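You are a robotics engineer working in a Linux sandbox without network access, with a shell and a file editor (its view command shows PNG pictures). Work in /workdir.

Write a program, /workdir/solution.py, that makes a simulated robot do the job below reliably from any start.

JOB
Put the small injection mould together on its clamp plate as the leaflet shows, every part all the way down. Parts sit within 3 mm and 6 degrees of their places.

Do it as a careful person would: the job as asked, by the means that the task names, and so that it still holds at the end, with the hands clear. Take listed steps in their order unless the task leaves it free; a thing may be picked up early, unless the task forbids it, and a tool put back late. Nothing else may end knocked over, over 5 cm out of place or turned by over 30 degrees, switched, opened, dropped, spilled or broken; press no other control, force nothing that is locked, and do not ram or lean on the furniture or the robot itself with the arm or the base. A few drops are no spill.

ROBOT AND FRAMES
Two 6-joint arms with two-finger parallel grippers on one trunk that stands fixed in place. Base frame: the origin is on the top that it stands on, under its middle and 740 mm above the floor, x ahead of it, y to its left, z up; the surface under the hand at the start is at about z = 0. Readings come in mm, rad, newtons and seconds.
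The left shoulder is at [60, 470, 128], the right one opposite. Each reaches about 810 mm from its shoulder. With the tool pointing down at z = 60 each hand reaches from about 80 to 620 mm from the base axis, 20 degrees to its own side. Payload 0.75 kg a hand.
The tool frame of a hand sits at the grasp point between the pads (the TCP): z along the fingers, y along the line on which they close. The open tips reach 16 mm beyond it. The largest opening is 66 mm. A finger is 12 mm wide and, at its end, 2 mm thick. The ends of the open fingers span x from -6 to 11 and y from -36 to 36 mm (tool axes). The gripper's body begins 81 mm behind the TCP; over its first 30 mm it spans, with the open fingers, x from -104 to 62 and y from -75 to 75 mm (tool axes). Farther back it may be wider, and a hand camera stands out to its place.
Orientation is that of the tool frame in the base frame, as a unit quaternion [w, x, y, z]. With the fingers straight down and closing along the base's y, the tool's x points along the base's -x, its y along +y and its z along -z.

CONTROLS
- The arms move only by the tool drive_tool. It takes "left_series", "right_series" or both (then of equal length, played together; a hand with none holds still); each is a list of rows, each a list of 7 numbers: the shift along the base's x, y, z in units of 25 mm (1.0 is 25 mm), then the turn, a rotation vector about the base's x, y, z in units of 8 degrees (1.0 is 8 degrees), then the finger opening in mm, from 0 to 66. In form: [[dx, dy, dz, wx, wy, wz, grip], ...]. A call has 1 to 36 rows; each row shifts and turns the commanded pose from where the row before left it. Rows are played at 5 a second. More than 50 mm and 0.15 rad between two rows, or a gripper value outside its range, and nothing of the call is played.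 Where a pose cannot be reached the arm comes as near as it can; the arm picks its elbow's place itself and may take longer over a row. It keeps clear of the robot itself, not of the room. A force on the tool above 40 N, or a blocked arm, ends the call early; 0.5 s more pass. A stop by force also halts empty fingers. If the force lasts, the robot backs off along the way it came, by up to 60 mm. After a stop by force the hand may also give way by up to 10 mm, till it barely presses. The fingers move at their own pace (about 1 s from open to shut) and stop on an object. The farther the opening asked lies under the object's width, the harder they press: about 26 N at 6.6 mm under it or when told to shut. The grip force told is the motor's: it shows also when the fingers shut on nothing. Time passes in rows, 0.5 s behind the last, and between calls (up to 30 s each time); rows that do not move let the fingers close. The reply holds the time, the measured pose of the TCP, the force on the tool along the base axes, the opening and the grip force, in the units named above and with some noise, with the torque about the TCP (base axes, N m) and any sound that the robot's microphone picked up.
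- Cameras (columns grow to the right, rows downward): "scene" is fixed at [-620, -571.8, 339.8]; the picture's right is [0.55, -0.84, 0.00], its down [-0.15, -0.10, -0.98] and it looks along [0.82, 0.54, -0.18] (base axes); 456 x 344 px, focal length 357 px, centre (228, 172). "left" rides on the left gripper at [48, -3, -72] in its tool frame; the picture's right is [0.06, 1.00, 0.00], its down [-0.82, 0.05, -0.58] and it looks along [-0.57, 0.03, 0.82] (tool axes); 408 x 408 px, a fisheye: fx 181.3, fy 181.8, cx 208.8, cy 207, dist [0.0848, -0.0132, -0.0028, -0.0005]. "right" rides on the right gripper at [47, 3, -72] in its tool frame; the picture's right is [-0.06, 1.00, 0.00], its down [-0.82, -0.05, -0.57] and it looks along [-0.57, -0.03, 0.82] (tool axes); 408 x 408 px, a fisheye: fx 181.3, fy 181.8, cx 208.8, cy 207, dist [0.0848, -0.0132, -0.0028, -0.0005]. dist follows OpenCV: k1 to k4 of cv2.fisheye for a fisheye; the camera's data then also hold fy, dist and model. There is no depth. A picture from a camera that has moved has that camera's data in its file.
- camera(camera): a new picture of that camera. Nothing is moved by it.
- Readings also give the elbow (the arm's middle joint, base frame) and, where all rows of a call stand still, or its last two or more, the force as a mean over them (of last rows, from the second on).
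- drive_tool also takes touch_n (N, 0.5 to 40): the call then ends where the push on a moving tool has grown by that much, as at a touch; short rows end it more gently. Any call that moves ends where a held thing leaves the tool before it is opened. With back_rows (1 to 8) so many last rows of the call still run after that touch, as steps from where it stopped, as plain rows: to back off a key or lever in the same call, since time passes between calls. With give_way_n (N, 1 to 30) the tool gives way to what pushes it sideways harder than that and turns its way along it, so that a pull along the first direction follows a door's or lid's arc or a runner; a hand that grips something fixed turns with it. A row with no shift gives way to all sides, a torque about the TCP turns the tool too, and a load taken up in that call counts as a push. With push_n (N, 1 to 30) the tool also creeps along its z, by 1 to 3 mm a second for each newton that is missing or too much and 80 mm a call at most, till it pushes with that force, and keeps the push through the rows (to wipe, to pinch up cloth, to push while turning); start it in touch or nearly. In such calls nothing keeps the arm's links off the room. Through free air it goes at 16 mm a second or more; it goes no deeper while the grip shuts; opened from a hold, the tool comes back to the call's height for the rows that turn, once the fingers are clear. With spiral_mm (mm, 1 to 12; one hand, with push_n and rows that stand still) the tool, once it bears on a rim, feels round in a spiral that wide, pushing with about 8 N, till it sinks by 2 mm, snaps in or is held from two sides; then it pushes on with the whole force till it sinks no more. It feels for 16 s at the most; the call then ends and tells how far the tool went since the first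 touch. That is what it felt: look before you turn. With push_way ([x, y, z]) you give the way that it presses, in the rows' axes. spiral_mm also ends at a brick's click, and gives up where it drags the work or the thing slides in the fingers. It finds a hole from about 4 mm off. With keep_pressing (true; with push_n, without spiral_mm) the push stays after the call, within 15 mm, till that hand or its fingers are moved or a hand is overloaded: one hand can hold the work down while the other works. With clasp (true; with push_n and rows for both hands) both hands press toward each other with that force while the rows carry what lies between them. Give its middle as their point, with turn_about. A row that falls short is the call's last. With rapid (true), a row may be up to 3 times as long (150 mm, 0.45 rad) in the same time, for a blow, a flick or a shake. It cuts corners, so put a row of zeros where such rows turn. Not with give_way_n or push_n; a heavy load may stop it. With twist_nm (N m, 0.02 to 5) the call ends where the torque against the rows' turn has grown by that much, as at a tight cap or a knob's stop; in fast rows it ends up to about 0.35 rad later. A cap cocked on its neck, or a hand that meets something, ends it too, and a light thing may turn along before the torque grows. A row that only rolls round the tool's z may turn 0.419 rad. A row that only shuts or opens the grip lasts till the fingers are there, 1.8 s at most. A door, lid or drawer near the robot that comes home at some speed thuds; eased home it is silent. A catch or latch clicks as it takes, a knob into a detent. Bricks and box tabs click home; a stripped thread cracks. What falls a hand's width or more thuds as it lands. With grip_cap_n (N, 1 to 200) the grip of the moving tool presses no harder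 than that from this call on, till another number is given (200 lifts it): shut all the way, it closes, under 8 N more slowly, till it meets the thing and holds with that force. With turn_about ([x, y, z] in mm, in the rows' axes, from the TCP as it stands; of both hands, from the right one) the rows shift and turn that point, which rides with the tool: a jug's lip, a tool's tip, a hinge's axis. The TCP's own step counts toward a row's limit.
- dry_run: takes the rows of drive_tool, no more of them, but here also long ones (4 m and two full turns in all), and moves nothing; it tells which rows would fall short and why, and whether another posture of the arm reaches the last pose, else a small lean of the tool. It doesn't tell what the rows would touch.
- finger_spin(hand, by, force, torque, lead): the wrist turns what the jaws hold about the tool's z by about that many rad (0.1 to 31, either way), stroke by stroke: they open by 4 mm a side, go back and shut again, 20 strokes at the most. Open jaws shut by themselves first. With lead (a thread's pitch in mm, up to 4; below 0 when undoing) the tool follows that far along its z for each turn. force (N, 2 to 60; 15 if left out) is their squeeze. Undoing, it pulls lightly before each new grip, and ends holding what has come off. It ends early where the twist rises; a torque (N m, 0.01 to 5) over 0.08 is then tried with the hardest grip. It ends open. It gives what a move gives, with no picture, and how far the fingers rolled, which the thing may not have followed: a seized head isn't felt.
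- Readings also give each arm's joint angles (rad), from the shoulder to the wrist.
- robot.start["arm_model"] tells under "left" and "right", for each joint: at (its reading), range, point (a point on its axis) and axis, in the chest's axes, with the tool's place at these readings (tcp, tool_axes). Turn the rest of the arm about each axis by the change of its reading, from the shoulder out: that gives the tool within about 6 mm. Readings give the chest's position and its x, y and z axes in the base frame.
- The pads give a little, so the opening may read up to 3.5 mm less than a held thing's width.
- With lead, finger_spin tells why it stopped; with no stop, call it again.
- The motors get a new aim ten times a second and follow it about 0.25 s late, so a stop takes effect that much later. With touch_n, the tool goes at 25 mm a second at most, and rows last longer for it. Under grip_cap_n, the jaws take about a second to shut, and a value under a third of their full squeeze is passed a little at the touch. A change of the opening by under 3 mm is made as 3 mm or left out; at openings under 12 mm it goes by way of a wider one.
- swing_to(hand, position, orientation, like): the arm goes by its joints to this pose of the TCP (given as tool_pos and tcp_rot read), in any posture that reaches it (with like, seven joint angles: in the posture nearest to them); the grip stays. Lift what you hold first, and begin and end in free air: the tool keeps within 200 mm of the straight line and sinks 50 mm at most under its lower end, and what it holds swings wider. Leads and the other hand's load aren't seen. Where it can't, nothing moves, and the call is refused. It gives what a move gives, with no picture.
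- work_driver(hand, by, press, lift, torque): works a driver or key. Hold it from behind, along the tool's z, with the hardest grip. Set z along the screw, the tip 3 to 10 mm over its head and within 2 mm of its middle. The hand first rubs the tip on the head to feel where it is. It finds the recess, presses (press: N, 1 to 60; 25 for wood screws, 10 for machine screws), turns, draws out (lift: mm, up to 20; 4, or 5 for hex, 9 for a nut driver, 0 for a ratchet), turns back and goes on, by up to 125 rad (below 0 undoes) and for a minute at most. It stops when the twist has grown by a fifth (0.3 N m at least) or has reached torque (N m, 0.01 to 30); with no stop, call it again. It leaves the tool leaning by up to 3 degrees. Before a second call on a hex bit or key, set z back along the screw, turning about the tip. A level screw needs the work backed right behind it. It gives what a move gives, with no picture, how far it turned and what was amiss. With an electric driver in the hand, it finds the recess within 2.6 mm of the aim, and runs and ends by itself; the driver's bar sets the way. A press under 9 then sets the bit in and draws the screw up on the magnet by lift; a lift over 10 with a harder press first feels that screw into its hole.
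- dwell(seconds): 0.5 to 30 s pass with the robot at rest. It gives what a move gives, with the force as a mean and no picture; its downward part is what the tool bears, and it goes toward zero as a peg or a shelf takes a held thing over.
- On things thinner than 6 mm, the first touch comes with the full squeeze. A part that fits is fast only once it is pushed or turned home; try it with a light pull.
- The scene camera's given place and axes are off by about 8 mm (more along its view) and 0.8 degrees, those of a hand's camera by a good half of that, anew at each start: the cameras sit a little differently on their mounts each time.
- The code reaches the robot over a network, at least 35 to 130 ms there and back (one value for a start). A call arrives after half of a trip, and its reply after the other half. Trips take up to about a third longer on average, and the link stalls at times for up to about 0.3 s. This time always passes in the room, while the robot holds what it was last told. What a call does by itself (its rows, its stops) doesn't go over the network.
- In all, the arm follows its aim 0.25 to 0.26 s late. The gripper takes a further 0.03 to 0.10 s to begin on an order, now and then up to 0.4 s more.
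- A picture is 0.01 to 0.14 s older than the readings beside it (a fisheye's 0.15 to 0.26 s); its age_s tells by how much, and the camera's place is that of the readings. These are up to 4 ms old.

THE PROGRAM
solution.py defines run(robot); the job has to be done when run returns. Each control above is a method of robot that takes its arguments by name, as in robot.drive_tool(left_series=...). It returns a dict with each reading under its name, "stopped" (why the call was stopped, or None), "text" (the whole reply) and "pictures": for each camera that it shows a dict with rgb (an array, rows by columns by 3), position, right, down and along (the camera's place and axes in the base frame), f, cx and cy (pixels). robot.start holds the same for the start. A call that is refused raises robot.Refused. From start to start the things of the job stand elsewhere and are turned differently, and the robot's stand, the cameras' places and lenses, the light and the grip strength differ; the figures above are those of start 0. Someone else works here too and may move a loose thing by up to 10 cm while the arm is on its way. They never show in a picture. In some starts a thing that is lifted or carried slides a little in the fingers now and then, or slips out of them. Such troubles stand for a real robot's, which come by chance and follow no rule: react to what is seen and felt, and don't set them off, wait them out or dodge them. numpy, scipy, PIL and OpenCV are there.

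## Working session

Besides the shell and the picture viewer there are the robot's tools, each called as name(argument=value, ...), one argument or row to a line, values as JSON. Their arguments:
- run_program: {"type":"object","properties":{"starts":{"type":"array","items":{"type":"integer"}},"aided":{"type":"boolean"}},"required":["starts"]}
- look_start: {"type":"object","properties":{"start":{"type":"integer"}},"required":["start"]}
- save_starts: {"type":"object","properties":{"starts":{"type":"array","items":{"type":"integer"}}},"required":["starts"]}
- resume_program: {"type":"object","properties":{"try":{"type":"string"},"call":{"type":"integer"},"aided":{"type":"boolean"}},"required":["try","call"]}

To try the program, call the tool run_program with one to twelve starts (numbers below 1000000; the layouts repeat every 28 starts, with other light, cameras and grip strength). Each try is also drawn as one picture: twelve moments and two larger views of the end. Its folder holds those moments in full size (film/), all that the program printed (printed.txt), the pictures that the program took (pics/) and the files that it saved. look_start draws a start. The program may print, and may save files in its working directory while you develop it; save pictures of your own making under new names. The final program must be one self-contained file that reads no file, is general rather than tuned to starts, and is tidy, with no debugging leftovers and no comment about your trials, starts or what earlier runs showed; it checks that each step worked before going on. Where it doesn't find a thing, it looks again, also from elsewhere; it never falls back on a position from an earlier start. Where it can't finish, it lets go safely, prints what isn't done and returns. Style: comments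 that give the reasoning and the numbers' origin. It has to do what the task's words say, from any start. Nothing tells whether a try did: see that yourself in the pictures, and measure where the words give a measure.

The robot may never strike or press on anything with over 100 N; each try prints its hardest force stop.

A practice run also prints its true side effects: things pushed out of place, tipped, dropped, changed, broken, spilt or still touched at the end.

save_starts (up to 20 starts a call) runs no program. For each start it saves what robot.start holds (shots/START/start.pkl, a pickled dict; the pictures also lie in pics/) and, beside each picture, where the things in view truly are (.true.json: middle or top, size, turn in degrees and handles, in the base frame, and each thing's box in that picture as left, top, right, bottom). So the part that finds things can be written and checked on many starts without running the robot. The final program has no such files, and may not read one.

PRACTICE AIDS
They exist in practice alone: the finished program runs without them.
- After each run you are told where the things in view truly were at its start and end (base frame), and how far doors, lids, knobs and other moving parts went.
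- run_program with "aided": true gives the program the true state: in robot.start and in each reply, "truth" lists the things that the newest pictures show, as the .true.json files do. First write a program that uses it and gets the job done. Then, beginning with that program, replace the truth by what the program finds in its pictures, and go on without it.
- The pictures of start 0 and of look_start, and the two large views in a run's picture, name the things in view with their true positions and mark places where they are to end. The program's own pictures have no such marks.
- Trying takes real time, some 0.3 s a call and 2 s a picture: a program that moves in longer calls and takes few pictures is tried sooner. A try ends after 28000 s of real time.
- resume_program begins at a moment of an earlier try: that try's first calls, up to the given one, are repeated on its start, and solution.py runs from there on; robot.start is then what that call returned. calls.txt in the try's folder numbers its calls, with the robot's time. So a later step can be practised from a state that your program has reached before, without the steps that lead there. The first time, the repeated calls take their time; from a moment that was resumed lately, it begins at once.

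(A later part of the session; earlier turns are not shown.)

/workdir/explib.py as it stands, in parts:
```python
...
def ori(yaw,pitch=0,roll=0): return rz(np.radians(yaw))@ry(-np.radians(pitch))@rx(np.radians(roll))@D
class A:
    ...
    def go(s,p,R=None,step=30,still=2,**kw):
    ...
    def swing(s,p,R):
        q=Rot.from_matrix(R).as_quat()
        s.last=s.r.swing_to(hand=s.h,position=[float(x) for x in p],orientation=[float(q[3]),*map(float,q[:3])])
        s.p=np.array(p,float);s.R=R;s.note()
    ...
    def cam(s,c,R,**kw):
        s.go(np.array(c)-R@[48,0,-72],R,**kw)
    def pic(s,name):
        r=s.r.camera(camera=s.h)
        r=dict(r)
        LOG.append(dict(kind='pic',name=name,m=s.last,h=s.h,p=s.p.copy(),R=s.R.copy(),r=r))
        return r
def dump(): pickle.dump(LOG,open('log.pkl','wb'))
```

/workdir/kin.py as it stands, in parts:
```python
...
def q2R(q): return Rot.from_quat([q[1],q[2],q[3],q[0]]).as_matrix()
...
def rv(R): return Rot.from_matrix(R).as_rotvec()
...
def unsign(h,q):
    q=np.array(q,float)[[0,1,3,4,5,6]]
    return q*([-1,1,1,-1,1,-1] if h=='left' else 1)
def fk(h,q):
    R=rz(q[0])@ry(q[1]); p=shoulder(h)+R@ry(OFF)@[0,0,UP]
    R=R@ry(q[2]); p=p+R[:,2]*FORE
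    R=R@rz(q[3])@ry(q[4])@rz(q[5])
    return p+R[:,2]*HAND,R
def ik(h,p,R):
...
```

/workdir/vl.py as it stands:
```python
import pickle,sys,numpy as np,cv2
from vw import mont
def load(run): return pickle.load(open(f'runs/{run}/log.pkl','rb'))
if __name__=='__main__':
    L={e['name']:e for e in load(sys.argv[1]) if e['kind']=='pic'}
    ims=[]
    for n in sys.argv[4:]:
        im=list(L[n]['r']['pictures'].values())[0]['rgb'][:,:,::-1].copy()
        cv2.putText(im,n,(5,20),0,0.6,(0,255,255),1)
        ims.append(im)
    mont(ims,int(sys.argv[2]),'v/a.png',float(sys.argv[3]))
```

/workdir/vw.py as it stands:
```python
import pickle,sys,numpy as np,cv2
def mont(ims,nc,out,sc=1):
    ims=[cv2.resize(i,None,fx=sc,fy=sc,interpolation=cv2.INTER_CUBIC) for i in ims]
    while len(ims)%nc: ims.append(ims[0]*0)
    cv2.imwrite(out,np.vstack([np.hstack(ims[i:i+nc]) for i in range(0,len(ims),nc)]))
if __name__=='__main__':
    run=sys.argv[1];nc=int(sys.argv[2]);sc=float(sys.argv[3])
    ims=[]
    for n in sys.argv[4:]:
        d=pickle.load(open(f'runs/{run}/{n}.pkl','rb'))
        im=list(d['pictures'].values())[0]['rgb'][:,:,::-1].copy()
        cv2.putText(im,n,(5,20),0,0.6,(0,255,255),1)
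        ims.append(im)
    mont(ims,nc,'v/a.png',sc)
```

View /workdir/v/a.png

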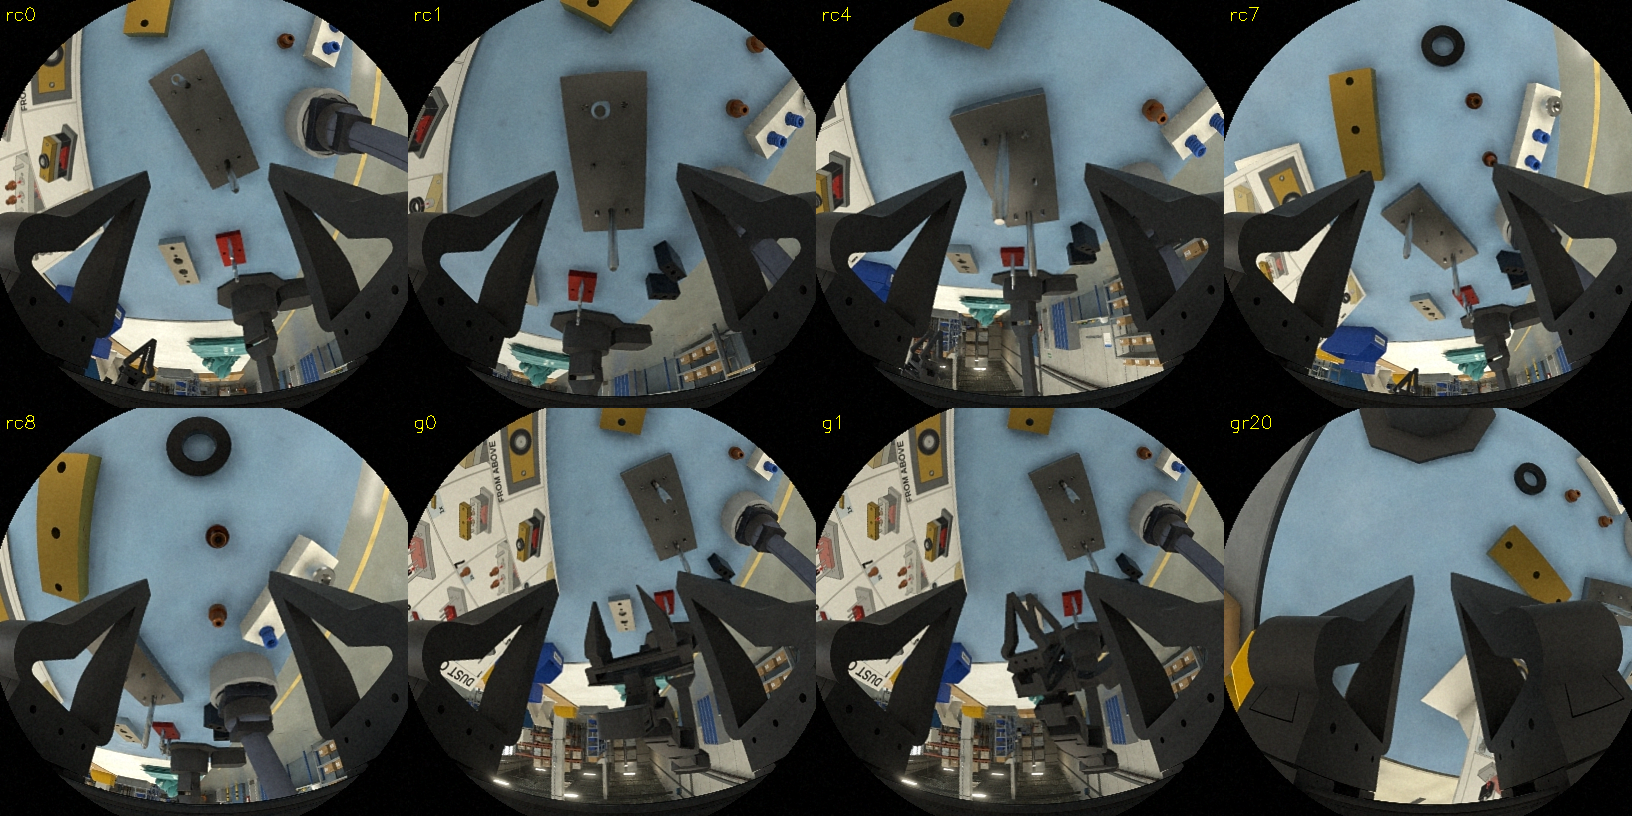

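```bash
cd /workdir; cat > lay.py <<'E'
import pickle,json,numpy as np
def layout(s):
    T={}
    for c in ['scene','left','right']:
        for t in json.load(open(f'shots/{s}/pics/000_{c}.true.json'))['things']:
            T[(t['name'],tuple(t['centre']))]=t
    return list(T.values())
if __name__=='__main__':
    names=set()
    for s in range(28):
        L=layout(s)
        names|={t['name'] for t in L}
        ab={'mould clamp plate':'CL','ejector pin plate':'ej','spacer block':'sp','core plate':'co','cavity plate':'ca','core insert':'in','locating ring':'ri','sprue bush':'bu','return spring':'s'}
        out=[]
        for n,a in ab.items():
            for t in L:
                if t['name']==n: out.append(f"{a}({t['centre'][0]:.0f},{t['centre'][1]:.0f}"+(f",{t['yaw']:.0f})" if a in('CL','ej','sp','co','ca','bu') else ')'))
        lf=[t for t in L if 'leaf' in t['name'] or 'sheet' in t['name'] or 'card' in t['name']]
        print(s,' '.join(out),[(t['centre'],t['yaw']) for t in lf])
    print(names)
E
python lay.py
```

```text
0 CL(165,9,-65) ej(127,265,-79) sp(17,121,-119) sp(-10,189,-80) co(243,302,-82) ca(225,-198,-102) in(55,-112) in(68,-197) ri(93,-272) bu(-24,-184,-108) s(0,-107) s(-12,-144) []
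1 CL(145,-30,77) ej(119,-292,121) sp(141,-172,81) sp(227,-286,72) co(6,-202,102) ca(30,269,70) in(43,74) in(139,215) ri(127,283) bu(219,229,77) s(201,151) s(210,188) []
2 CL(133,-3,96) ej(145,-273,74) sp(238,-124,87) sp(249,-206,69) co(17,-162,100) ca(32,252,106) in(165,197) ri(169,314) bu(242,243,105) s(264,166) s(253,203) []
3 CL(135,-5,-78) ej(148,224,-115) sp(3,128,-98) sp(39,251,-56) co(265,140,-108) ca(261,-240,-111) in(157,-140) in(104,-147) ri(152,-314) bu(36,-286,-99) s(48,-207) s(42,-245) [([456.0, 64.0, 133.0], -85.0)]
4 CL(170,7,53) ej(165,-246,72) sp(312,-38,89) sp(254,-190,104) co(31,-223,82) ca(45,286,116) in(142,139) in(211,140) ri(213,376) bu(299,238,81) s(287,159) s(293,197) []
5 CL(163,54,-87) ej(123,285,-86) sp(24,119,-84) sp(15,215,-128) co(220,269,-73) ca(271,-165,-101) in(157,-161) in(104,-141) ri(77,-301) bu(33,-167,-104) s(52,-90) s(43,-127) []
6 CL(167,16,-91) ej(123,207,-69) sp(75,105,-59) sp(36,268,-82) co(247,263,-120) ca(266,-251,-86) in(166,-186) in(12,-98) ri(183,-273) bu(-6,-272,-105) s(15,-194) s(5,-231) [([458.0, 13.0, 133.0], -92.0)]
7 CL(128,50,-90) ej(132,249,-122) sp(39,104,-123) sp(34,180,-62) co(264,191,-70) ca(259,-248,-89) in(227,-99) in(39,-151) ri(38,-276) bu(-26,-169,-94) s(-21,-89) s(-23,-127) [([458.0, 50.0, 133.0], -89.0)]
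8 CL(141,49,-117) ej(77,287,-114) sp(-15,154,-119) sp(61,195,-118) co(213,324,-80) ca(279,-190,-92) in(142,-89) in(98,-171) ri(159,-226) bu(6,-207,-79) s(-9,-129) s(-2,-166) [([469.0, 95.0, 133.0], -95.0)]
9 CL(156,-40,-69) ej(117,167,-79) sp(16,95,-74) sp(-13,211,-86) co(248,225,-106) ca(213,-260,-85) in(116,-173) in(134,-255) ri(117,-346) bu(35,-253,-94) s(40,-173) s(38,-211) [([412.0, -136.0, 133.0], -104.0)]
10 CL(154,-7,-73) ej(92,240,-70) sp(44,148,-112) sp(-13,230,-53) co(255,206,-116) ca(267,-267,-107) in(250,-130) in(125,-209) ri(154,-322) bu(28,-304,-85) s(21,-224) s(25,-262) [([474.0, 24.0, 133.0], -102.0)]
11 CL(128,-56,101) ej(117,-246,113) sp(257,-97,72) sp(230,-235,95) co(4,-269,71) ca(9,233,122) in(43,119) in(166,242) ri(157,321) bu(187,163,84) s(179,84) s(183,121) []
12 CL(155,-26,104) ej(101,-265,97) sp(262,-169,74) sp(212,-223,98) co(21,-172,94) ca(29,159,92) in(174,179) in(167,133) ri(174,289) bu(258,289,81) s(245,210) s(251,248) []
13 CL(151,-39,97) ej(120,-222,88) sp(261,-136,72) sp(219,-279,108) co(6,-265,56) ca(25,233,108) in(29,91) in(239,116) ri(175,320) bu(263,297,88) s(260,217) s(262,255) []
14 CL(146,-55,69) ej(109,-237,111) sp(251,-202,101) sp(262,-259,108) co(5,-171,83) ca(30,286,79) in(24,126) in(155,145) ri(140,298) bu(248,204,66) s(216,131) s(231,165) []
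15 CL(117,41,-100) ej(91,264,-81) sp(-19,146,-120) sp(-36,302,-69) co(199,248,-97) ca(188,-247,-78) in(49,-112) in(120,-112) ri(-6,-302) bu(-62,-216,-108) s(-37,-140) s(-49,-176) []
16 CL(128,112,-87) ej(119,291,-95) sp(3,174,-79) sp(42,309,-78) co(204,326,-90) ca(217,-91,-129) in(118,-32) in(0,-97) ri(127,-248) bu(50,-208,-95) s(57,-128) s(53,-166) [([460.0, 155.0, 133.0], -95.0)]
17 CL(163,16,-95) ej(105,217,-107) sp(21,121,-127) sp(11,259,-63) co(226,211,-71) ca(218,-264,-85) in(132,-163) in(243,-90) ri(137,-321) bu(32,-234,-93) s(34,-192) [([430.0, 117.0, 133.0], -93.0)]
18 CL(156,4,-69) ej(124,225,-82) sp(17,81,-100) sp(34,221,-94) co(247,224,-67) ca(243,-324,-90) in(168,-139) in(-13,-179) ri(96,-312) bu(-6,-312,-101) s(9,-234) s(2,-271) [([469.0, -4.0, 133.0], -100.0)]
19 CL(131,63,-110) ej(153,307,-64) sp(79,211,-60) sp(-23,250,-88) co(259,268,-83) ca(261,-212,-85) in(235,-13) in(172,-187) ri(164,-250) bu(4,-227,-115) s(37,-154) s(21,-189) [([471.0, 114.0, 133.0], -103.0)]
20 CL(155,54,-108) ej(169,340,-73) sp(14,142,-113) sp(58,268,-89) co(272,271,-98) ca(271,-168,-103) in(130,-107) in(165,-158) ri(142,-241) bu(44,-193,-83) s(34,-114) s(38,-152) [([450.0, 115.0, 133.0], -91.0)]
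21 CL(115,51,-85) ej(44,253,-81) sp(-71,177,-103) sp(-37,227,-91) co(201,283,-81) ca(155,-146,-71) in(66,-101) in(59,-164) ri(41,-317) bu(-40,-165,-115) s(-6,-92) s(-22,-127) [([380.0, 116.0, 133.0], -85.0)]
22 CL(108,-10,90) ej(146,-271,114) sp(226,-91,56) sp(228,-171,83) co(29,-281,101) ca(-3,213,105) in(252,63) in(107,193) ri(103,289) bu(194,259,110) s(221,184) s(208,220) []
23 CL(114,8,89) ej(119,-278,91) sp(143,-143,97) sp(236,-242,101) co(19,-257,73) ca(20,209,105) in(221,10) in(97,142) ri(207,317) bu(238,216,105) s(259,139) s(249,176) []
24 CL(160,-102,64) ej(130,-290,81) sp(250,-246,106) sp(259,-323,103) co(23,-252,84) ca(38,185,78) in(279,14) in(124,158) ri(249,276) bu(269,141,123) s(313,74) s(292,106) []
25 CL(101,-29,90) ej(117,-192,93) sp(239,-63,79) sp(206,-135,129) co(3,-281,81) ca(3,178,66) in(174,123) in(98,202) ri(129,328) bu(268,145,69) s(239,70) s(253,106) []
26 CL(119,-13,99) ej(107,-296,103) sp(130,-149,99) sp(261,-177,94) co(26,-251,91) ca(0,177,74) in(229,44) in(98,141) ri(113,302) bu(254,302,54) s(207,238) s(230,269) []
27 CL(171,35,-76) ej(132,290,-72) sp(60,95,-105) sp(14,296,-62) co(240,307,-109) ca(274,-222,-92) in(168,-120) ri(188,-185) bu(56,-253,-83) s(47,-174) s(51,-212) [([475.0, -7.0, 133.0], -93.0)]
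{'sensor cover', 'spacer block', 'cavity plate', 'return spring', 'brass bush', 'ejector pin plate', 'sprue bush', 'mould clamp plate', 'parts block', 'mould leaflet', 'parts bin', 'locating ring', 'core insert', 'core plate'}
```

```bash
cd /workdir; cat > an11.py <<'E'
from vl import load
from kin import *
np.set_printoptions(precision=2,suppress=True,linewidth=170)
rows=[]
for run in ('005','006','007'):
    prev={}
    for e in load(run+'_start0'):
        if e['kind']!='move': continue
        h=e['h'];r=e['r'];q=unsign(h,r[h+'_joint angles']);qc=ik(h,e['p'],e['R'])
        if qc is None: continue
        d=(q-qc+np.pi)%(2*np.pi)-np.pi
        if h in prev and abs(d).max()<.09 and 'reach' not in r['text'] and not r['stopped']:
            rows.append((q,d,q-prev[h],h,run))
        prev[h]=q
Q=np.array([r[0] for r in rows]);L=np.array([r[1] for r in rows])*1000;M=np.array([r[2] for r in rows])
a=Q[:,1]+OFF;b=Q[:,1]+Q[:,2]
Z=np.array([fk('left',q)[1][:,2] for q in Q]);zr=Z[:,0]*np.cos(Q[:,0])+Z[:,1]*np.sin(Q[:,0])
for j in range(6):
  for s in (1,-1):
    k=M[:,j]*s>.04
    X=np.c_[np.ones(len(Q)),np.sin(a),np.sin(b),zr][k]
    if j not in(1,2,4): X=X[:,:1]
    if j==2: X=X[:,[0,2,3]]
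    if j==4: X=X[:,[0,3]]
    w=np.ones(k.sum())
    for _ in range(10):
        c=np.linalg.lstsq(X*w[:,None],L[k,j]*w,rcond=None)[0];res=L[k,j]-X@c;w=1/np.sqrt(1+(res/3)**2)
    print(j,s,k.sum(),c,np.percentile(res,[5,25,75,95]))
for j in (1,2):
  for s in (1,-1):
    k=M[:,j]*s>.04
    o=np.argsort(np.sin(a[k]) if j==1 else np.sin(b[k]))
    print(j,s);print(np.c_[np.sin(a[k]),np.sin(b[k]),zr[k],L[k,j]][o].T)
print(load('007_start0')[0]['r']['text'])
print(load('007_start0')[20]['r']['text'])
E
python an11.py; python -c "
import pickle
d=pickle.load(open('/workdir/shots/3/start.pkl','rb'))
print(d.keys());print(d['text']);print(d['arm_model']);print({k:v for k,v in d['pictures']['left'].items() if k!='rgb'})"
```

```text
0 1 29 [-1.43] [-6.7  -3.01  2.54  5.85]
0 -1 17 [2.75] [-7.65 -1.35  2.09  7.74]
1 1 25 [-38.   -10.1   45.12  -0.39] [-24.59 -10.39   3.88  13.89]
1 -1 25 [-157.45   10.79  198.03   22.8 ] [-13.33  -3.71   3.16  12.64]
2 1 35 [ 6.79 -8.89 -2.83] [-11.47  -5.46   3.3   17.51]
2 -1 23 [19.04 -4.33  4.43] [-9.32 -3.93  8.62 22.39]
3 1 11 [-2.37] [-7.44 -2.8   0.63  4.58]
3 -1 8 [1.4] [-3.05 -1.59  2.6   6.75]
4 1 24 [-6.69 -8.85] [-13.88  -4.33   1.36  13.63]
4 -1 27 [ 1.03 16.92] [-6.95 -2.5   3.1   9.6 ]
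5 1 32 [-4.17] [-6.71 -3.15  5.53 10.  ]
5 -1 25 [2.97] [-6.95 -2.23  6.83 13.15]
1 1
[[ -0.14  -0.09  -0.04   0.06   0.07   0.08   0.08   0.09   0.13   0.15   0.18   0.23   0.23   0.23   0.25   0.34   0.35   0.47   0.63   0.65   0.67   0.67   0.71
    0.72   0.79]
 [  0.88   0.89   0.98   0.99   0.99   0.96   0.92   0.99   0.93   0.81   0.82   0.9    0.81   0.76   0.87   0.85   0.99   0.98   0.99   1.     0.99   1.     1.
    0.99   0.94]
 [  0.18  -0.12  -0.01  -0.02  -0.02   0.01  -0.01  -0.27   0.64  -0.    -0.02  -0.02   0.    -0.2    0.     0.01   0.27  -0.27  -0.     0.23  -0.02  -0.01   0.24
    0.    -0.01]
 [-28.86  10.71   6.36  -0.58   1.42 -20.58  18.09  11.83   2.28   8.47  -2.64  -1.94 -25.54   8.48 -23.17 -21.32   7.     3.09  -9.99  12.46   1.61  -4.81   3.33
  -16.27  -4.99]]
1 -1
[[ -0.2   -0.16  -0.09  -0.04  -0.03  -0.01   0.02   0.05   0.05   0.05   0.06   0.06   0.11   0.12   0.13   0.13   0.19   0.29   0.3    0.47   0.51   0.53   0.59
    0.59   0.6 ]
 [  0.73   0.92   0.92   0.73   0.93   0.98   0.94   0.76   0.98   0.77   0.76   1.     0.99   0.82   0.99   0.81   0.88   0.95   0.91   0.99   0.97   0.99   0.99
    0.98   0.98]
 [  0.5   -0.02  -0.03  -0.    -0.03  -0.03  -0.04   0.16  -0.02  -0.02  -0.    -0.05  -0.28   0.01  -0.29   0.55   0.3    0.23   0.24  -0.04  -0.03  -0.04  -0.05
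   -0.04  -0.05]
 [-14.9   35.49  32.51 -15.95  27.47  31.36  36.22  -1.69  26.84  39.87  -5.67  24.12  35.83   5.73  24.7   18.4   34.49  26.79  31.32  39.72  25.88  40.69  44.79
   50.51  43.1 ]]
2 1
[[ -0.2   -0.04   0.12   0.06   0.05   0.05   0.32   0.13   0.15   0.12   0.19   0.06   0.06   0.3   -0.09  -0.16   0.08  -0.03   0.13   0.29   0.08   0.5    0.51
   -0.01   0.59   0.6    0.05   0.5    0.11   0.59   0.47   0.06   0.07   0.72   0.53]
 [  0.73   0.73   0.76   0.76   0.76   0.77   0.81   0.81   0.81   0.82   0.88   0.88   0.9    0.91   0.92   0.92   0.92   0.93   0.93   0.95   0.96   0.97   0.97
    0.98   0.98   0.98   0.98   0.98   0.99   0.99   0.99   0.99   0.99   1.     1.  ]
 [  0.5   -0.    -0.01  -0.     0.16  -0.02  -0.15   0.55  -0.     0.01   0.3   -0.02  -0.     0.24  -0.03  -0.02  -0.01  -0.03   0.64   0.23   0.01  -0.29  -0.03
   -0.03  -0.04  -0.05  -0.02  -0.04  -0.28  -0.05  -0.04  -0.02  -0.02  -0.01   0.  ]
 [ -1.94   3.76 -18.03   1.08   0.16 -12.11   2.07  -0.68  -6.02 -11.67  -2.85  21.21  -8.5   -1.23  -6.48  -6.66  -8.44   1.75  -5.83  -0.52   9.33  -1.74  12.24
   -0.63  -4.04 -12.26  -0.84   4.69  -6.92  -2.14   3.76  19.73  13.73  13.23 -10.72]]
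2 -1
[[ 0.23  0.23  0.12  0.25 -0.14  0.23  0.12  0.79  0.02  0.47 -0.04  0.13  0.09  0.72  0.67  0.14  0.35  0.63  0.67  0.53  0.65  0.06  0.71]
 [ 0.76  0.81  0.85  0.87  0.88  0.9   0.93  0.94  0.94  0.98  0.98  0.99  0.99  0.99  0.99  0.99  0.99  0.99  1.    1.    1.    1.    1.  ]
 [-0.2   0.   -0.01  0.    0.18 -0.02 -0.03 -0.01 -0.04 -0.27 -0.01 -0.29 -0.27  0.   -0.02  0.25  0.27 -0.   -0.01  0.04  0.23 -0.05  0.24]
 [ 7.79 25.64 15.88 24.54 17.34 13.54 13.06 38.54  8.76 17.42 15.43 13.08  4.08 39.74 25.78  8.    9.   26.09 14.1  14.28  4.45 22.51 19.96]]
time_s: 1.1
left_tool_pos: [352.5, 405.3, 295.5]
left_tcp_rot: [-0.005, 0.0, 1.0, 0.002]
left_force: [0.1, -0.8, -0.4]
left_ft_torque: [-0.02, -0.05, 0.03]
left_finger_gap: 66.1
left_grip_force: 0.1
left_joint angles: [0.218, -0.169, 0.0, 1.534, -0.002, 1.787, 0.218]
left_elbow: [68.0, 467.8, 434.1]
right_tool_pos: [299.9, -401.6, 301.6]
right_tcp_rot: [0.0, -0.254, 0.967, -0.002]
right_force: [1.0, 0.8, 3.2]
right_ft_torque: [-0.07, 0.16, 0.0]
right_finger_gap: 66.1
right_grip_force: 0.1
right_joint angles: [0.281, -0.333, 0.0, 1.669, -0.003, 1.808, -0.234]
right_elbow: [20.1, -482.0, 430.8]
chest position: [-0.2, 0.1, 127.7]
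chest axes: [[1.0, 0.0, 0.0], [0.0, 1.0, 0.0], [0.0, 0.0, 1.0]]
time_s: 19.1
left_tool_pos: [213.2, 33.0, 174.8]
left_tcp_rot: [-0.021, 0.609, 0.792, 0.031]
left_force: [-2.4, 7.2, -2.4]
left_mean force: [-2.55, 7.41, -2.86]
left_ft_torque: [-0.16, 0.0, 0.05]
left_finger_gap: 66.1
left_grip_force: 0.0
left_joint angles: [1.246, 0.422, 0.0, 1.161, -0.03, 1.63, -0.066]
left_elbow: [117.2, 302.0, 377.0]
right_tool_pos: [299.6, -400.8, 301.4]
right_tcp_rot: [0.0, -0.256, 0.967, -0.002]
right_force: [1.4, 0.1, 2.9]
right_mean force: [0.5, 0.25, 3.26]
right_ft_torque: [-0.02, 0.12, 0.0]
right_finger_gap: 66.1
right_grip_force: 0.0
right_joint angles: [0.284, -0.333, 0.0, 1.669, -0.003, 1.808, -0.236]
right_elbow: [20.1, -482.0, 430.8]
left joints allow a turn about the tool's z of: [2.967, -2.967]
chest position: [-0.2, 0.1, 127.7]
chest axes: [[1.0, 0.0, 0.0], [0.0, 1.0, 0.0], [0.0, 0.0, 1.0]]
dict_keys(['stopped', 'text', 'time_s', 'left_tool_pos', 'left_tcp_rot', 'left_force', 'left_ft_torque', 'left_finger_gap', 'left_grip_force', 'left_joint angles', 'left_elbow', 'right_tool_pos', 'right_tcp_rot', 'right_force', 'right_ft_torque', 'right_finger_gap', 'right_grip_force', 'right_joint angles', 'right_elbow', 'chest position', 'chest axes', 'pictures', 'arm_model'])
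time_s: 0.0
left_tool_pos: [314.1, 164.4, 257.5]
left_tcp_rot: [-0.003, 0.0, 1.0, 0.004]
left_force: [0.3, -0.6, 0.0]
left_ft_torque: [0.02, 0.01, 0.02]
left_finger_gap: 65.9
left_grip_force: 0.1
left_joint angles: [0.878, 0.147, 0.0, 1.288, 0.0, 1.719, 0.876]
left_elbow: [125.8, 390.9, 416.1]
right_tool_pos: [335.8, -113.7, 256.2]
right_tcp_rot: [-0.004, -0.002, 1.0, -0.005]
right_force: [-0.5, 0.0, -0.5]
right_ft_torque: [0.0, 0.01, 0.0]
right_finger_gap: 65.9
right_grip_force: 0.1
right_joint angles: [0.913, 0.36, 0.0, 0.984, -0.002, 1.812, 0.908]
right_elbow: [158.9, -343.0, 388.1]
chest position: [-0.1, 0.1, 128.0]
chest axes: [[1.0, 0.0, 0.0], [0.0, 1.0, 0.0], [0.0, 0.0, 1.0]]
{'left': {'at': [0.87738, 0.14591, 0.0, 1.28805, -0.00052, 1.7195, 0.87581], 'range': [[-3.05433, 3.05433], [-1.81514, 1.22173], [0.0, 0.0], [0.03491, 3.10669], [-3.05433, 3.05433], [-1.8326, 2.19911], [-3.05433, 3.05433]], 'point': [[60.0, 470.0, -48.0], [60.0, 470.0, 0.0], [60.0, 470.0, 0.0], [125.5, 391.1, 288.2], [252.2, 238.8, 315.5], [315.5, 162.6, 329.1], [314.7, 163.6, 224.4]], 'axis': [[0.0, 0.0, -1.0], [0.7691, 0.6392, 0.0], [0.0, 0.0, 0.0], [0.7691, 0.6392, 0.0], [-0.6332, 0.7619, -0.1363], [0.769, 0.6392, 0.0005], [0.0073, -0.0096, 0.9999]], 'slides': [False, False, False, False, False, False, False], 'tcp': [314.1, 164.5, 129.4], 'tool_axes': [[-1.0, 0.0008, 0.0065], [0.0008, 1.0, 0.0095], [-0.0065, 0.0096, -0.9999]]}, 'right': {'at': [0.91211, 0.35867, 0.0, 0.98402, -0.00105, 1.81218, 0.90792], 'range': [[-3.05433, 3.05433], [-1.81514, 1.22173], [0.0, 0.0], [0.03491, 3.10669], [-3.05433, 3.05433], [-1.8326, 2.19911], [-3.05433, 3.05433]], 'point': [[60.0, -470.0, -48.0], [60.0, -470.0, 0.0], [60.0, -470.0, 0.0], [158.6, -342.6, 260.0], [277.8, -188.6, 305.3], [337.4, -111.5, 327.9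], [336.7, -112.7, 223.1]], 'axis': [[0.0, 0.0, 1.0], [-0.7908, 0.6121, 0.0], [0.0, 0.0, 0.0], [-0.7908, 0.6121, 0.0], [0.5962, 0.7703, 0.2261], [-0.7907, 0.6122, -0.0009], [-0.0074, -0.0111, -0.9999]], 'slides': [False, False, False, False, False, False, False], 'tcp': [336.0, -113.7, 128.2], 'tool_axes': [[-1.0, -0.0032, 0.0067], [-0.0032, 0.9999, -0.0111], [-0.0066, -0.0111, -0.9999]]}}
{'position': array([267.7, 161. , 329.7]), 'right': array([-0.0592,  0.9982,  0.0095]), 'down': array([0.8204, 0.0432, 0.57  ]), 'along': array([ 0.5687,  0.0415, -0.8215]), 'f': 181.3, 'cx': 208.8, 'cy': 207.0, 'fy': 181.8, 'dist': array([ 0.0848, -0.0132, -0.0028, -0.0005]), 'model': 'fisheye', 'age_s': 0.198}
```

```bash
cd /workdir; cat > an12.py <<'E'
from vl import load
from kin import *
np.set_printoptions(precision=1,suppress=True,linewidth=170)
q0=None
for e in load('007_start0'):
    if e['kind']=='mark':
        print(e['name'])
        if e['name']=='cal':break
    if e['kind']!='move' or e['h']!='left': continue
    h=e['h'];r=e['r'];q=ik(h,r[h+'_tool_pos'],q2R(r[h+'_tcp_rot']));qc=ik(h,e['p'],e['R']);q2=unsign(h,r[h+'_joint angles'])
    if q0 is None:q0=qc
    print(r['time_s'],(qc-q0)*1000,(q2-q0)*1000,(q2-qc)*1000,r['left_force'])
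E
python an12.py
```

```text
3.0 [0. 0. 0. 0. 0. 0.] [ 4.7  5.8 13.3 -0.   7.3 -4.3] [ 4.7  5.8 13.3 -0.   7.3 -4.3] [-1.8, 6.4, -2.3]
time
3.8 [  9.  30. -30.  18.  30.   9.] [  7.7  31.8 -10.7  14.   22.3   9.7] [-1.3  1.8 19.3 -4.  -7.7  0.7] [-2.6, 8.0, -3.1]
4.6 [  9.  30. -30.  18.  30.   9.] [  7.7  31.8 -10.7  14.   22.3  11.7] [-1.3  1.8 19.3 -4.  -7.7  2.7] [-3.5, 9.1, -3.2]
5.3 [  9.  30. -30.  18.  30.   9.] [  7.7  31.8 -10.7  14.   22.3  11.7] [-1.3  1.8 19.3 -4.  -7.7  2.7] [-3.0, 8.3, -2.7]
6.1 [  9.  30. -30.  18.  30.   9.] [  7.7  31.8 -10.7  14.   22.3  11.7] [-1.3  1.8 19.3 -4.  -7.7  2.7] [-2.6, 8.9, -2.8]
6.8 [ 12.  40. -40.  24.  40.  12.] [  9.7  38.8 -17.7  23.   29.3  11.7] [ -2.3  -1.2  22.3  -1.  -10.7  -0.3] [-2.8, 9.3, -3.9]
7.6 [ 12.  40. -40.  24.  40.  12.] [  9.7  38.8 -17.7  23.   29.3  11.7] [ -2.3  -1.2  22.3  -1.  -10.7  -0.3] [-3.2, 8.2, -3.7]
8.4 [ 12.  40. -40.  24.  40.  12.] [  9.7  38.8 -17.7  23.   29.3  11.7] [ -2.3  -1.2  22.3  -1.  -10.7  -0.3] [-2.9, 8.4, -3.0]
9.2 [ 12.  40. -40.  24.  40.  12.] [  9.7  38.8 -17.7  23.   29.3  11.7] [ -2.3  -1.2  22.3  -1.  -10.7  -0.3] [-3.0, 8.4, -3.0]
9.9 [ 15.  50. -50.  30.  50.  15.] [ 12.7  57.8 -40.7  28.   52.3  16.7] [-2.3  7.8  9.3 -2.   2.3  1.7] [-2.7, 8.3, -3.5]
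10.7 [ 15.  50. -50.  30.  50.  15.] [ 12.7  57.8 -41.7  28.   52.3  16.7] [-2.3  7.8  8.3 -2.   2.3  1.7] [-2.1, 8.2, -3.9]
11.5 [ 15.  50. -50.  30.  50.  15.] [ 12.7  57.8 -41.7  28.   52.3  16.7] [-2.3  7.8  8.3 -2.   2.3  1.7] [-2.3, 9.4, -2.4]
12.2 [ 15.  50. -50.  30.  50.  15.] [ 12.7  57.8 -41.7  28.   52.3  16.7] [-2.3  7.8  8.3 -2.   2.3  1.7] [-2.0, 8.7, -2.3]
small
13.6 [ 15.6  52.  -52.   31.2  52.   15.6] [ 12.7  57.8 -41.7  28.   52.3  16.7] [-2.9  5.8 10.3 -3.2  0.3  1.1] [-2.6, 5.4, -1.2]
15.0 [ 16.2  54.  -54.   32.4  54.   16.2] [ 14.7  57.8 -41.7  30.   52.3  18.7] [-1.5  3.8 12.3 -2.4 -1.7  2.5] [-0.7, 4.3, -0.4]
16.3 [ 16.8  56.  -56.   33.6  56.   16.8] [ 14.7  57.8 -41.7  30.   52.3  18.7] [-2.1  1.8 14.3 -3.6 -3.7  1.9] [-2.4, 5.4, -0.7]
17.7 [ 17.4  58.  -58.   34.8  58.   17.4] [ 16.7  57.8 -41.7  30.   52.3  19.7] [-0.7 -0.2 16.3 -4.8 -5.7  2.3] [-0.2, 3.0, 0.6]
19.1 [ 18.  60. -60.  36.  60.  18.] [ 16.7  60.8 -41.7  30.   52.3  19.7] [-1.3  0.8 18.3 -6.  -7.7  1.7] [-2.4, 7.2, -2.4]
20.4 [ 18.6  62.  -62.   37.2  62.   18.6] [ 18.7  69.8 -50.7  37.   61.3  21.7] [ 0.1  7.8 11.3 -0.2 -0.7  3.1] [-2.1, 9.2, -4.1]
21.8 [ 19.2  64.  -64.   38.4  64.   19.2] [ 18.7  69.8 -50.7  37.   61.3  21.7] [-0.5  5.8 13.3 -1.4 -2.7  2.5] [-2.2, 6.8, -2.2]
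23.2 [ 19.8  66.  -66.   39.6  66.   19.8] [ 18.7  69.8 -50.7  37.   61.3  21.7] [-1.1  3.8 15.3 -2.6 -4.7  1.9] [-3.4, 6.4, -3.0]
24.5 [ 20.4  68.  -68.   40.8  68.   20.4] [ 18.7  69.8 -50.7  37.   61.3  21.7] [-1.7  1.8 17.3 -3.8 -6.7  1.3] [-2.6, 5.0, -2.4]
26.0 [ 21.  70. -70.  42.  70.  21.] [ 19.7  73.8 -55.7  37.   68.3  23.7] [-1.3  3.8 14.3 -5.  -1.7  2.7] [-3.5, 8.6, -3.4]
back
27.4 [ 15.  50. -50.  30.  50.  15.] [ 16.7  73.8 -43.7  31.   49.3  19.7] [ 1.7 23.8  6.3  1.  -0.7  4.7] [3.1, -6.6, 2.7]
28.8 [ 13.5  45.  -45.   27.   45.   13.5] [ 14.7  73.8 -43.7  31.   49.3  18.7] [ 1.2 28.8  1.3  4.   4.3  5.2] [2.1, -5.0, 2.2]
30.1 [ 12.  40. -40.  24.  40.  12.] [ 14.7  73.8 -41.7  26.   43.3  18.7] [ 2.7 33.8 -1.7  2.   3.3  6.7] [3.2, -7.8, 3.2]
31.5 [ 10.5  35.  -35.   21.   35.   10.5] [  9.7  73.8 -41.7  26.   43.3  14.7] [-0.8 38.8 -6.7  5.   8.3  4.2] [2.4, -4.5, 0.0]
32.9 [  9.  30. -30.  18.  30.   9.] [  9.7  73.8 -29.7  23.   33.3  12.7] [ 0.7 43.8  0.3  5.   3.3  3.7] [2.6, -7.5, 1.1]
34.2 [  7.5  25.  -25.   15.   25.    7.5] [  5.7  73.8 -29.7  23.   33.3   9.7] [-1.8 48.8 -4.7  8.   8.3  2.2] [2.7, -5.0, 0.2]
35.7 [  6.  20. -20.  12.  20.   6.] [  5.7  66.8 -26.7  12.   26.3   9.7] [-0.3 46.8 -6.7 -0.   6.3  3.7] [2.9, -10.3, 1.4]
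37.1 [  4.5  15.  -15.    9.   15.    4.5] [  5.7  64.8 -24.7  12.   26.3   9.7] [ 1.2 49.8 -9.7  3.  11.3  5.2] [3.2, -9.0, 2.1]
38.5 [  3.  10. -10.   6.  10.   3.] [  2.7  55.8 -15.7  12.   17.3   5.7] [-0.3 45.8 -5.7  6.   7.3  2.7] [2.8, -9.1, 2.4]
39.8 [ 1.5  5.  -5.   3.   5.   1.5] [-1.3 46.8 -1.7  9.   5.3  4.7] [-2.8 41.8  3.3  6.   0.3  3.2] [1.9, -5.5, -0.4]
41.3 [-0.  0.  0. -0. -0. -0.] [-1.3 46.8 -3.7  5.   5.3  4.7] [-1.3 46.8 -3.7  5.   5.3  4.7] [3.0, -8.6, 1.8]
42.7 [-1.5 -5.   5.  -3.  -5.  -1.5] [-2.3 34.8  8.3  5.  -3.7  2.7] [-0.8 39.8  3.3  8.   1.3  4.2] [3.4, -9.8, 1.8]
44.0 [ -3. -10.  10.  -6. -10.  -3.] [-2.3 34.8  8.3 -5.  -4.7 -2.3] [ 0.7 44.8 -1.7  1.   5.3  0.7] [2.9, -8.2, 2.4]
45.4 [ -3.6 -12.   12.   -7.2 -12.   -3.6] [-2.3 34.8  8.3 -5.  -4.7 -2.3] [ 1.3 46.8 -3.7  2.2  7.3  1.3] [2.1, -7.8, 1.5]
46.8 [ -4.2 -14.   14.   -8.4 -14.   -4.2] [ -2.3  25.8  17.3  -5.  -13.7  -2.3] [ 1.9 39.8  3.3  3.4  0.3  1.9] [2.5, -9.3, 1.2]
48.1 [ -4.8 -16.   16.   -9.6 -16.   -4.8] [ -2.3  25.8  17.3  -5.  -13.7  -2.3] [ 2.5 41.8  1.3  4.6  2.3  2.5] [2.8, -10.5, 2.4]
49.5 [ -5.4 -18.   18.  -10.8 -18.   -5.4] [ -4.3  24.8  17.3  -5.  -13.7  -4.3] [ 1.1 42.8 -0.7  5.8  4.3  1.1] [3.1, -8.9, 2.2]
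50.9 [ -6. -20.  20. -12. -20.  -6.] [ -4.3  22.8  19.3  -7.  -13.7  -4.3] [ 1.7 42.8 -0.7  5.   6.3  1.7] [1.7, -5.5, -0.5]
52.2 [ -6.6 -22.   22.  -13.2 -22.   -6.6] [ -4.3  22.8  19.3  -7.  -13.7  -4.3] [ 2.3 44.8 -2.7  6.2  8.3  2.3] [1.7, -6.4, -0.5]
53.6 [ -7.2 -24.   24.  -14.4 -24.   -7.2] [ -6.3  20.8  20.3  -7.  -13.7  -4.3] [ 0.9 44.8 -3.7  7.4 10.3  2.9] [3.1, -9.7, 2.4]
55.0 [ -7.8 -26.   26.  -15.6 -26.   -7.8] [ -8.3  13.8  34.3  -9.  -27.7  -4.3] [-0.5 39.8  8.3  6.6 -1.7  3.5] [2.0, -6.5, -0.5]
56.3 [ -8.4 -28.   28.  -16.8 -28.   -8.4] [ -8.3  13.8  34.3  -9.  -27.7  -4.3] [ 0.1 41.8  6.3  7.8  0.3  4.1] [2.3, -5.4, 0.7]
57.7 [ -9. -30.  30. -18. -30.  -9.] [ -8.3  12.8  34.3  -9.  -27.7  -6.3] [ 0.7 42.8  4.3  9.   2.3  2.7] [2.5, -7.3, 0.4]
cal
```

```bash
cd /workdir; cat > e5.py <<'E'
def run(robot):
    try: main(robot)
    finally: dump()
def dry(robot,a,ps):
    rows=[];p,R=a.p,a.R
    for p2,R2,g in ps:
        rows.append(list((np.array(p2)-p)/25)+list(np.degrees(rv(R2@R.T))/8)+[g]);p,R=np.array(p2,float),R2
    r=robot.dry_run(**{a.h+'_series':rows})
    return r
def main(robot):
    L=A(robot,'left');Rr=A(robot,'right')
    Rr.swing([280,-450,300],ori(30))
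    L.swing([100,220,200],ori(-90))
    r=dry(robot,L,[([100,220,100],ori(-90),66)]);print(r.keys());print(r['text'])
    r=dry(robot,L,[([17,200,45],ori(-90),66),([17,81,45],ori(-90),66),([17,200,45],ori(-90),66)]);print(r['text'])
    for g in (66,30):
     for yaw,pit in ((-90,0),(90,0),(-90,20),(90,-20),(90,-35),(0,0),(180,0),(0,-25),(180,25)):
      for x in ((-40,0,40,80) if g==66 else (0,)):
        for z in ((45,150) if pit==0 and g==66 else (45,)):
            R=ori(yaw,pit)
            ps=[([100,220,200],ori(-90+(yaw+90)/2,0),g),([x+60,220,200],R,g),([x,220,z],R,g)]+[([x,y,z],R,g) for y in range(200,0,-7)]
            r=dry(robot,L,ps);print(g,yaw,pit,x,z,r['text'][:420].replace('\n',' | '))
E
cat kin.py explib.py e5.py > solution.py
```

```text
(no output)
```

run_program(
  starts=[18],
  aided=true,
)

```text
start 18: the program ran to its end; ended at 6 s after 65 calls; force stops 0; side effects: none; picture: runs/008_start18/film.png
truly, at the start (base frame, mm): mould clamp plate middle [156.0, 4.0, 54.0], turned -69.0 degrees; spacer block middle [17.0, 81.0, 22.0], turned -100.0 degrees; spacer block middle [34.0, 221.0, 22.0], turned -94.0 degrees; ejector pin plate middle [124.0, 225.0, 39.0], turned -82.0 degrees; return spring middle [9.0, -234.0, 31.0], turned -101.0 degrees; return spring middle [2.0, -271.0, 31.0], turned -101.0 degrees; core plate middle [247.0, 224.0, 10.0], turned -67.0 degrees; core insert middle [168.0, -139.0, 12.0], turned -96.0 degrees; core insert middle [-13.0, -179.0, 12.0], turned -81.0 degrees; cavity plate middle [243.0, -324.0, 11.0], turned -90.0 degrees; sprue bush middle [-6.0, -312.0, 30.0], turned -101.0 degrees; locating ring middle [96.0, -312.0, 6.0], turned -101.0 degrees; mould leaflet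 middle [469.0, -4.0, 133.0], turned -100.0 degrees; parts block middle [1.0, -275.0, 13.0], turned -101.0 degrees
truly, at the end (base frame, mm): mould clamp plate middle [156.0, 4.0, 54.0], turned -69.0 degrees; spacer block middle [17.0, 81.0, 22.0], turned -100.0 degrees; spacer block middle [34.0, 221.0, 22.0], turned -94.0 degrees; ejector pin plate middle [124.0, 225.0, 39.0], turned -82.0 degrees; return spring middle [9.0, -234.0, 31.0], turned -101.0 degrees; return spring middle [2.0, -271.0, 31.0], turned -101.0 degrees; core plate middle [247.0, 224.0, 10.0], turned -67.0 degrees; core insert middle [168.0, -139.0, 12.0], turned -96.0 degrees; core insert middle [-13.0, -179.0, 12.0], turned -81.0 degrees; cavity plate middle [243.0, -324.0, 11.0], turned -90.0 degrees; sprue bush middle [-6.0, -312.0, 30.0], turned -101.0 degrees; locating ring middle [96.0, -312.0, 6.0], turned -101.0 degrees; parts block middle [1.0, -275.0, 13.0], turned -101.0 degrees; mould leaflet middle [469.0, -4.0, 133.0], turned -100.0 degrees; parts bin middle [630.0, -550.0, 60.0], turned -89.0 degrees
 (row 2: joint 6 at its end (1 is at the shoulder); short by 20.0 mm and 1.309 rad; another posture of the arm reaches the last pose)
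30 -90 0 0 45 left hand would fall short: row 15, 16, 17, 18, 19, 20, 21, 22, 23, 24, 25, 26, 27, 28, 29, 30, 31, 32 (row 15: the arm would meet the robot's body; short by 9.0 mm and 0.0 rad; no clear posture reaches the last pose from here)
30 90 0 0 45 left hand would fall short: row 2, 3, 4, 5, 6, 7, 8, 9, 10, 11, 12, 13, 14, 15, 16, 17, 18, 19, 20, 21, 22, 23, 24, 25, 26, 27, 28, 29, 30, 31, 32 (row 2: joint 6 at its end (1 is at the shoulder); short by 3.0 mm and 0.07 rad; no clear posture reaches the last pose from here)
30 -90 20 0 45 left hand would fall short: row 22, 23, 24, 25, 26, 27, 28, 29, 30, 31, 32 (row 22: the arm would meet the robot's body; short by 9.0 mm and 0.0 rad; no clear posture reaches the last pose from here)
30 90 -20 0 45 left hand would fall short: row 2, 3, 4, 5, 6, 7, 8, 9, 10, 11, 12, 13, 14, 15, 16, 17, 18, 19, 20, 21, 22, 23, 24, 25, 26, 27, 28, 29, 30, 31, 32 (row 2: joint 6 at its end (1 is at the shoulder); short by 2.0 mm and 0.052 rad; no clear posture reaches the last pose from here)
30 90 -35 0 45 left hand would fall short: row 3, 4, 5, 6, 7, 8, 9, 10, 11, 12, 13, 14, 15, 16, 17, 18, 19, 20, 21, 22, 23, 24, 25, 26, 27, 28, 29, 30, 31, 32 (row 3: joint 6 at its end (1 is at the shoulder); short by 162.0 mm and 0.035 rad; no clear posture reaches the last pose from here)
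30 0 0 0 45 left hand would fall short: row 20, 21, 22, 23, 24, 25, 26, 27, 28, 29, 30, 31, 32 (row 20: the arm would meet the robot's body; short by 8.0 mm and 0.0 rad; no clear posture reaches the last pose from here)
30 180 0 0 45 left hand would fall short: row 2, 3, 4, 5, 6, 7, 8, 9, 10, 11, 12, 13, 14, 15, 16, 17, 18, 19, 20, 21, 22, 23, 24, 25, 26, 27, 28, 29, 30, 31, 32 (row 2: joint 6 at its end (1 is at the shoulder); short by 27.0 mm and 1.536 rad; no clear posture reaches the last pose from here)
30 0 -25 0 45 left hand would fall short: row 20, 21, 22, 23, 24, 25, 26, 27, 28, 29, 30, 31, 32 (row 20: the arm would meet the robot's body; short by 9.0 mm and 0.0 rad; no clear posture reaches the last pose from here)
30 180 25 0 45 left hand would fall short: row 2, 3, 4, 5, 6, 7, 8, 9, 10, 11, 12, 13, 14, 15, 16, 17, 18, 19, 20, 21, 22, 23, 24, 25, 26, 27, 28, 29, 30, 31, 32 (row 2: joint 6 at its end (1 is at the shoulder); short by 25.0 mm and 1.449 rad; no clear posture reaches the last pose from here)
```

```bash
cd /workdir; python - <<'E'
import re
for l in open('runs/008_start18/printed.txt'):
    m=re.match(r'(\S+ \S+ \S+ \S+ \S+) left hand would fall short: row (\d+).*?\((.*)',l)
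    if m: print(m[1],'y=',200-7*(int(m[2])-4),m[3][:70])
    else: print(l[:300].rstrip())
E
```

```text
dict_keys(['stopped', 'text', 'every row is in reach', 'truth', 'pictures'])
every row is in reach
left hand would fall short: row 2 (row 2: the arm would meet the robot's body; short by 43.0 mm and 0.0 rad; another posture of the arm reaches the last pose)
66 -90 0 -40 45 y= 130 row 14: the arm would meet the robot's body; short by 4.0 mm and 0.0 r
66 -90 0 -40 150 y= 130 row 14: the arm would meet the robot's body; short by 3.0 mm and 0.0 r
66 -90 0 0 45 y= 123 row 15: the arm would meet the robot's body; short by 9.0 mm and 0.0 r
66 -90 0 0 150 y= 39 row 27: the arm would meet the robot's body; short by 10.0 mm and 0.0 
66 -90 0 40 45 y= 53 row 25: the arm would meet the robot's body; short by 9.0 mm and 0.0 r
66 -90 0 40 150 y= 32 row 28: the arm would meet the robot's body; short by 7.0 mm and 0.0 r
66 -90 0 80 45 y= 46 row 26: the arm would meet the robot's body; short by 4.0 mm and 0.0 r
66 -90 0 80 150 every row is in reach
66 90 0 -40 45 y= 214 row 2: joint 6 at its end (1 is at the shoulder); short by 11.0 mm and
66 90 0 -40 150 y= 214 row 2: joint 6 at its end (1 is at the shoulder); short by 11.0 mm and
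66 90 0 0 45 y= 214 row 2: joint 6 at its end (1 is at the shoulder); short by 3.0 mm and 
66 90 0 0 150 y= 214 row 2: joint 6 at its end (1 is at the shoulder); short by 3.0 mm and 
66 90 0 40 45 y= 207 row 3: joint 6 at its end (1 is at the shoulder); short by 102.0 mm an
66 90 0 40 150 y= 207 row 3: joint 6 at its end (1 is at the shoulder); short by 48.0 mm and
66 90 0 80 45 y= 81 row 21: joint 6 at its end (1 is at the shoulder); short by 8.0 mm and
66 90 0 80 150 y= 123 row 15: joint 6 at its end (1 is at the shoulder); short by 8.0 mm and
66 -90 20 -40 45 y= 81 row 21: the arm would meet the robot's body; short by 7.0 mm and 0.0 r
66 -90 20 0 45 y= 74 row 22: the arm would meet the robot's body; short by 9.0 mm and 0.0 r
66 -90 20 40 45 y= 53 row 25: the arm would meet the robot's body; short by 9.0 mm and 0.0 r
66 -90 20 80 45 y= 39 row 27: the arm would meet the robot's body; short by 5.0 mm and 0.0 r
66 90 -20 -40 45 y= 214 row 2: joint 6 at its end (1 is at the shoulder); short by 11.0 mm and
66 90 -20 0 45 y= 214 row 2: joint 6 at its end (1 is at the shoulder); short by 2.0 mm and 
66 90 -20 40 45 y= 207 row 3: joint 6 at its end (1 is at the shoulder); short by 72.0 mm and
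66 90 -20 80 45 y= 39 row 27: the arm would meet the robot's body; short by 10.0 mm and 0.0 
66 90 -35 -40 45 y= 214 row 2: joint 6 at its end (1 is at the shoulder); short by 11.0 mm and
66 90 -35 0 45 y= 207 row 3: joint 6 at its end (1 is at the shoulder); short by 162.0 mm an
66 90 -35 40 45 y= 207 row 3: joint 6 at its end (1 is at the shoulder); short by 63.0 mm and
66 90 -35 80 45 y= 207 row 3: the arm would meet the robot's body; short by 22.0 mm and 0.0 r
66 0 0 -40 45 y= 88 row 20: the arm would meet the robot's body; short by 6.0 mm and 0.0 r
66 0 0 -40 150 y= 88 row 20: the arm would meet the robot's body; short by 7.0 mm and 0.0 r
66 0 0 0 45 y= 88 row 20: the arm would meet the robot's body; short by 8.0 mm and 0.0 r
66 0 0 0 150 y= 74 row 22: the arm would meet the robot's body; short by 4.0 mm and 0.0 r
66 0 0 40 45 y= 81 row 21: the arm would meet the robot's body; short by 9.0 mm and 0.0 r
66 0 0 40 150 every row is in reach
66 0 0 80 45 every row is in reach
66 0 0 80 150 every row is in reach
66 180 0 -40 45 y= 214 row 2: joint 6 at its end (1 is at the shoulder); short by 55.0 mm and
66 180 0 -40 150 y= 214 row 2: joint 6 at its end (1 is at the shoulder); short by 55.0 mm and
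66 180 0 0 45 y= 214 row 2: joint 6 at its end (1 is at the shoulder); short by 27.0 mm and
66 180 0 0 150 y= 214 row 2: joint 6 at its end (1 is at the shoulder); short by 27.0 mm and
66 180 0 40 45 y= 214 row 2: joint 6 at its end (1 is at the shoulder); short by 2.0 mm and 
66 180 0 40 150 y= 214 row 2: joint 6 at its end (1 is at the shoulder); short by 2.0 mm and 
66 180 0 80 45 y= 214 row 2: joint 6 at its end (1 is at the shoulder); short by 24.0 mm and
66 180 0 80 150 y= 214 row 2: joint 6 at its end (1 is at the shoulder); short by 24.0 mm and
66 0 -25 -40 45 y= 88 row 20: the arm would meet the robot's body; short by 7.0 mm and 0.0 r
66 0 -25 0 45 y= 88 row 20: the arm would meet the robot's body; short by 9.0 mm and 0.0 r
66 0 -25 40 45 y= 81 row 21: the arm would meet the robot's body; short by 5.0 mm and 0.0 r
66 0 -25 80 45 every row is in reach
66 180 25 -40 45 y= 214 row 2: joint 6 at its end (1 is at the shoulder); short by 52.0 mm and
66 180 25 0 45 y= 214 row 2: joint 6 at its end (1 is at the shoulder); short by 25.0 mm and
66 180 25 40 45 y= 214 row 2: joint 6 at its end (1 is at the shoulder); short by 2.0 mm and 
66 180 25 80 45 y= 214 row 2: joint 6 at its end (1 is at the shoulder); short by 20.0 mm and
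30 -90 0 0 45 y= 123 row 15: the arm would meet the robot's body; short by 9.0 mm and 0.0 r
30 90 0 0 45 y= 214 row 2: joint 6 at its end (1 is at the shoulder); short by 3.0 mm and 
30 -90 20 0 45 y= 74 row 22: the arm would meet the robot's body; short by 9.0 mm and 0.0 r
30 90 -20 0 45 y= 214 row 2: joint 6 at its end (1 is at the shoulder); short by 2.0 mm and 
30 90 -35 0 45 y= 207 row 3: joint 6 at its end (1 is at the shoulder); short by 162.0 mm an
30 0 0 0 45 y= 88 row 20: the arm would meet the robot's body; short by 8.0 mm and 0.0 r
30 180 0 0 45 y= 214 row 2: joint 6 at its end (1 is at the shoulder); short by 27.0 mm and
30 0 -25 0 45 y= 88 row 20: the arm would meet the robot's body; short by 9.0 mm and 0.0 r
30 180 25 0 45 y= 214 row 2: joint 6 at its end (1 is at the shoulder); short by 25.0 mm and
```

```bash
cd /workdir; cat > e6.py <<'E'
def run(robot):
    try: main(robot)
    finally: dump()
def main(robot):
    L=A(robot,'left');Rr=A(robot,'right')
    for a,s in ((Rr,-1),(L,1)):
        a.go(a.p+[0,0,max(0,300-a.p[2])],still=0)
        a.go([260,s*440,300],ori(-s*10),still=0)
    for a,s in ((L,1),(Rr,-1)):
        for i,(c,y,p) in enumerate([([130,290,340],90,0),([170,110,340],90,0),([260,90,240],50,10),([130,230,215],90,0)]):
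            a.cam([c[0],s*c[1],c[2]],ori(-s*y,p));a.pic(a.h[0]+str(i))
        a.go([260,s*440,300],ori(-s*10),still=0)
E
cat kin.py explib.py e6.py > solution.py
```

```text
(no output)
```

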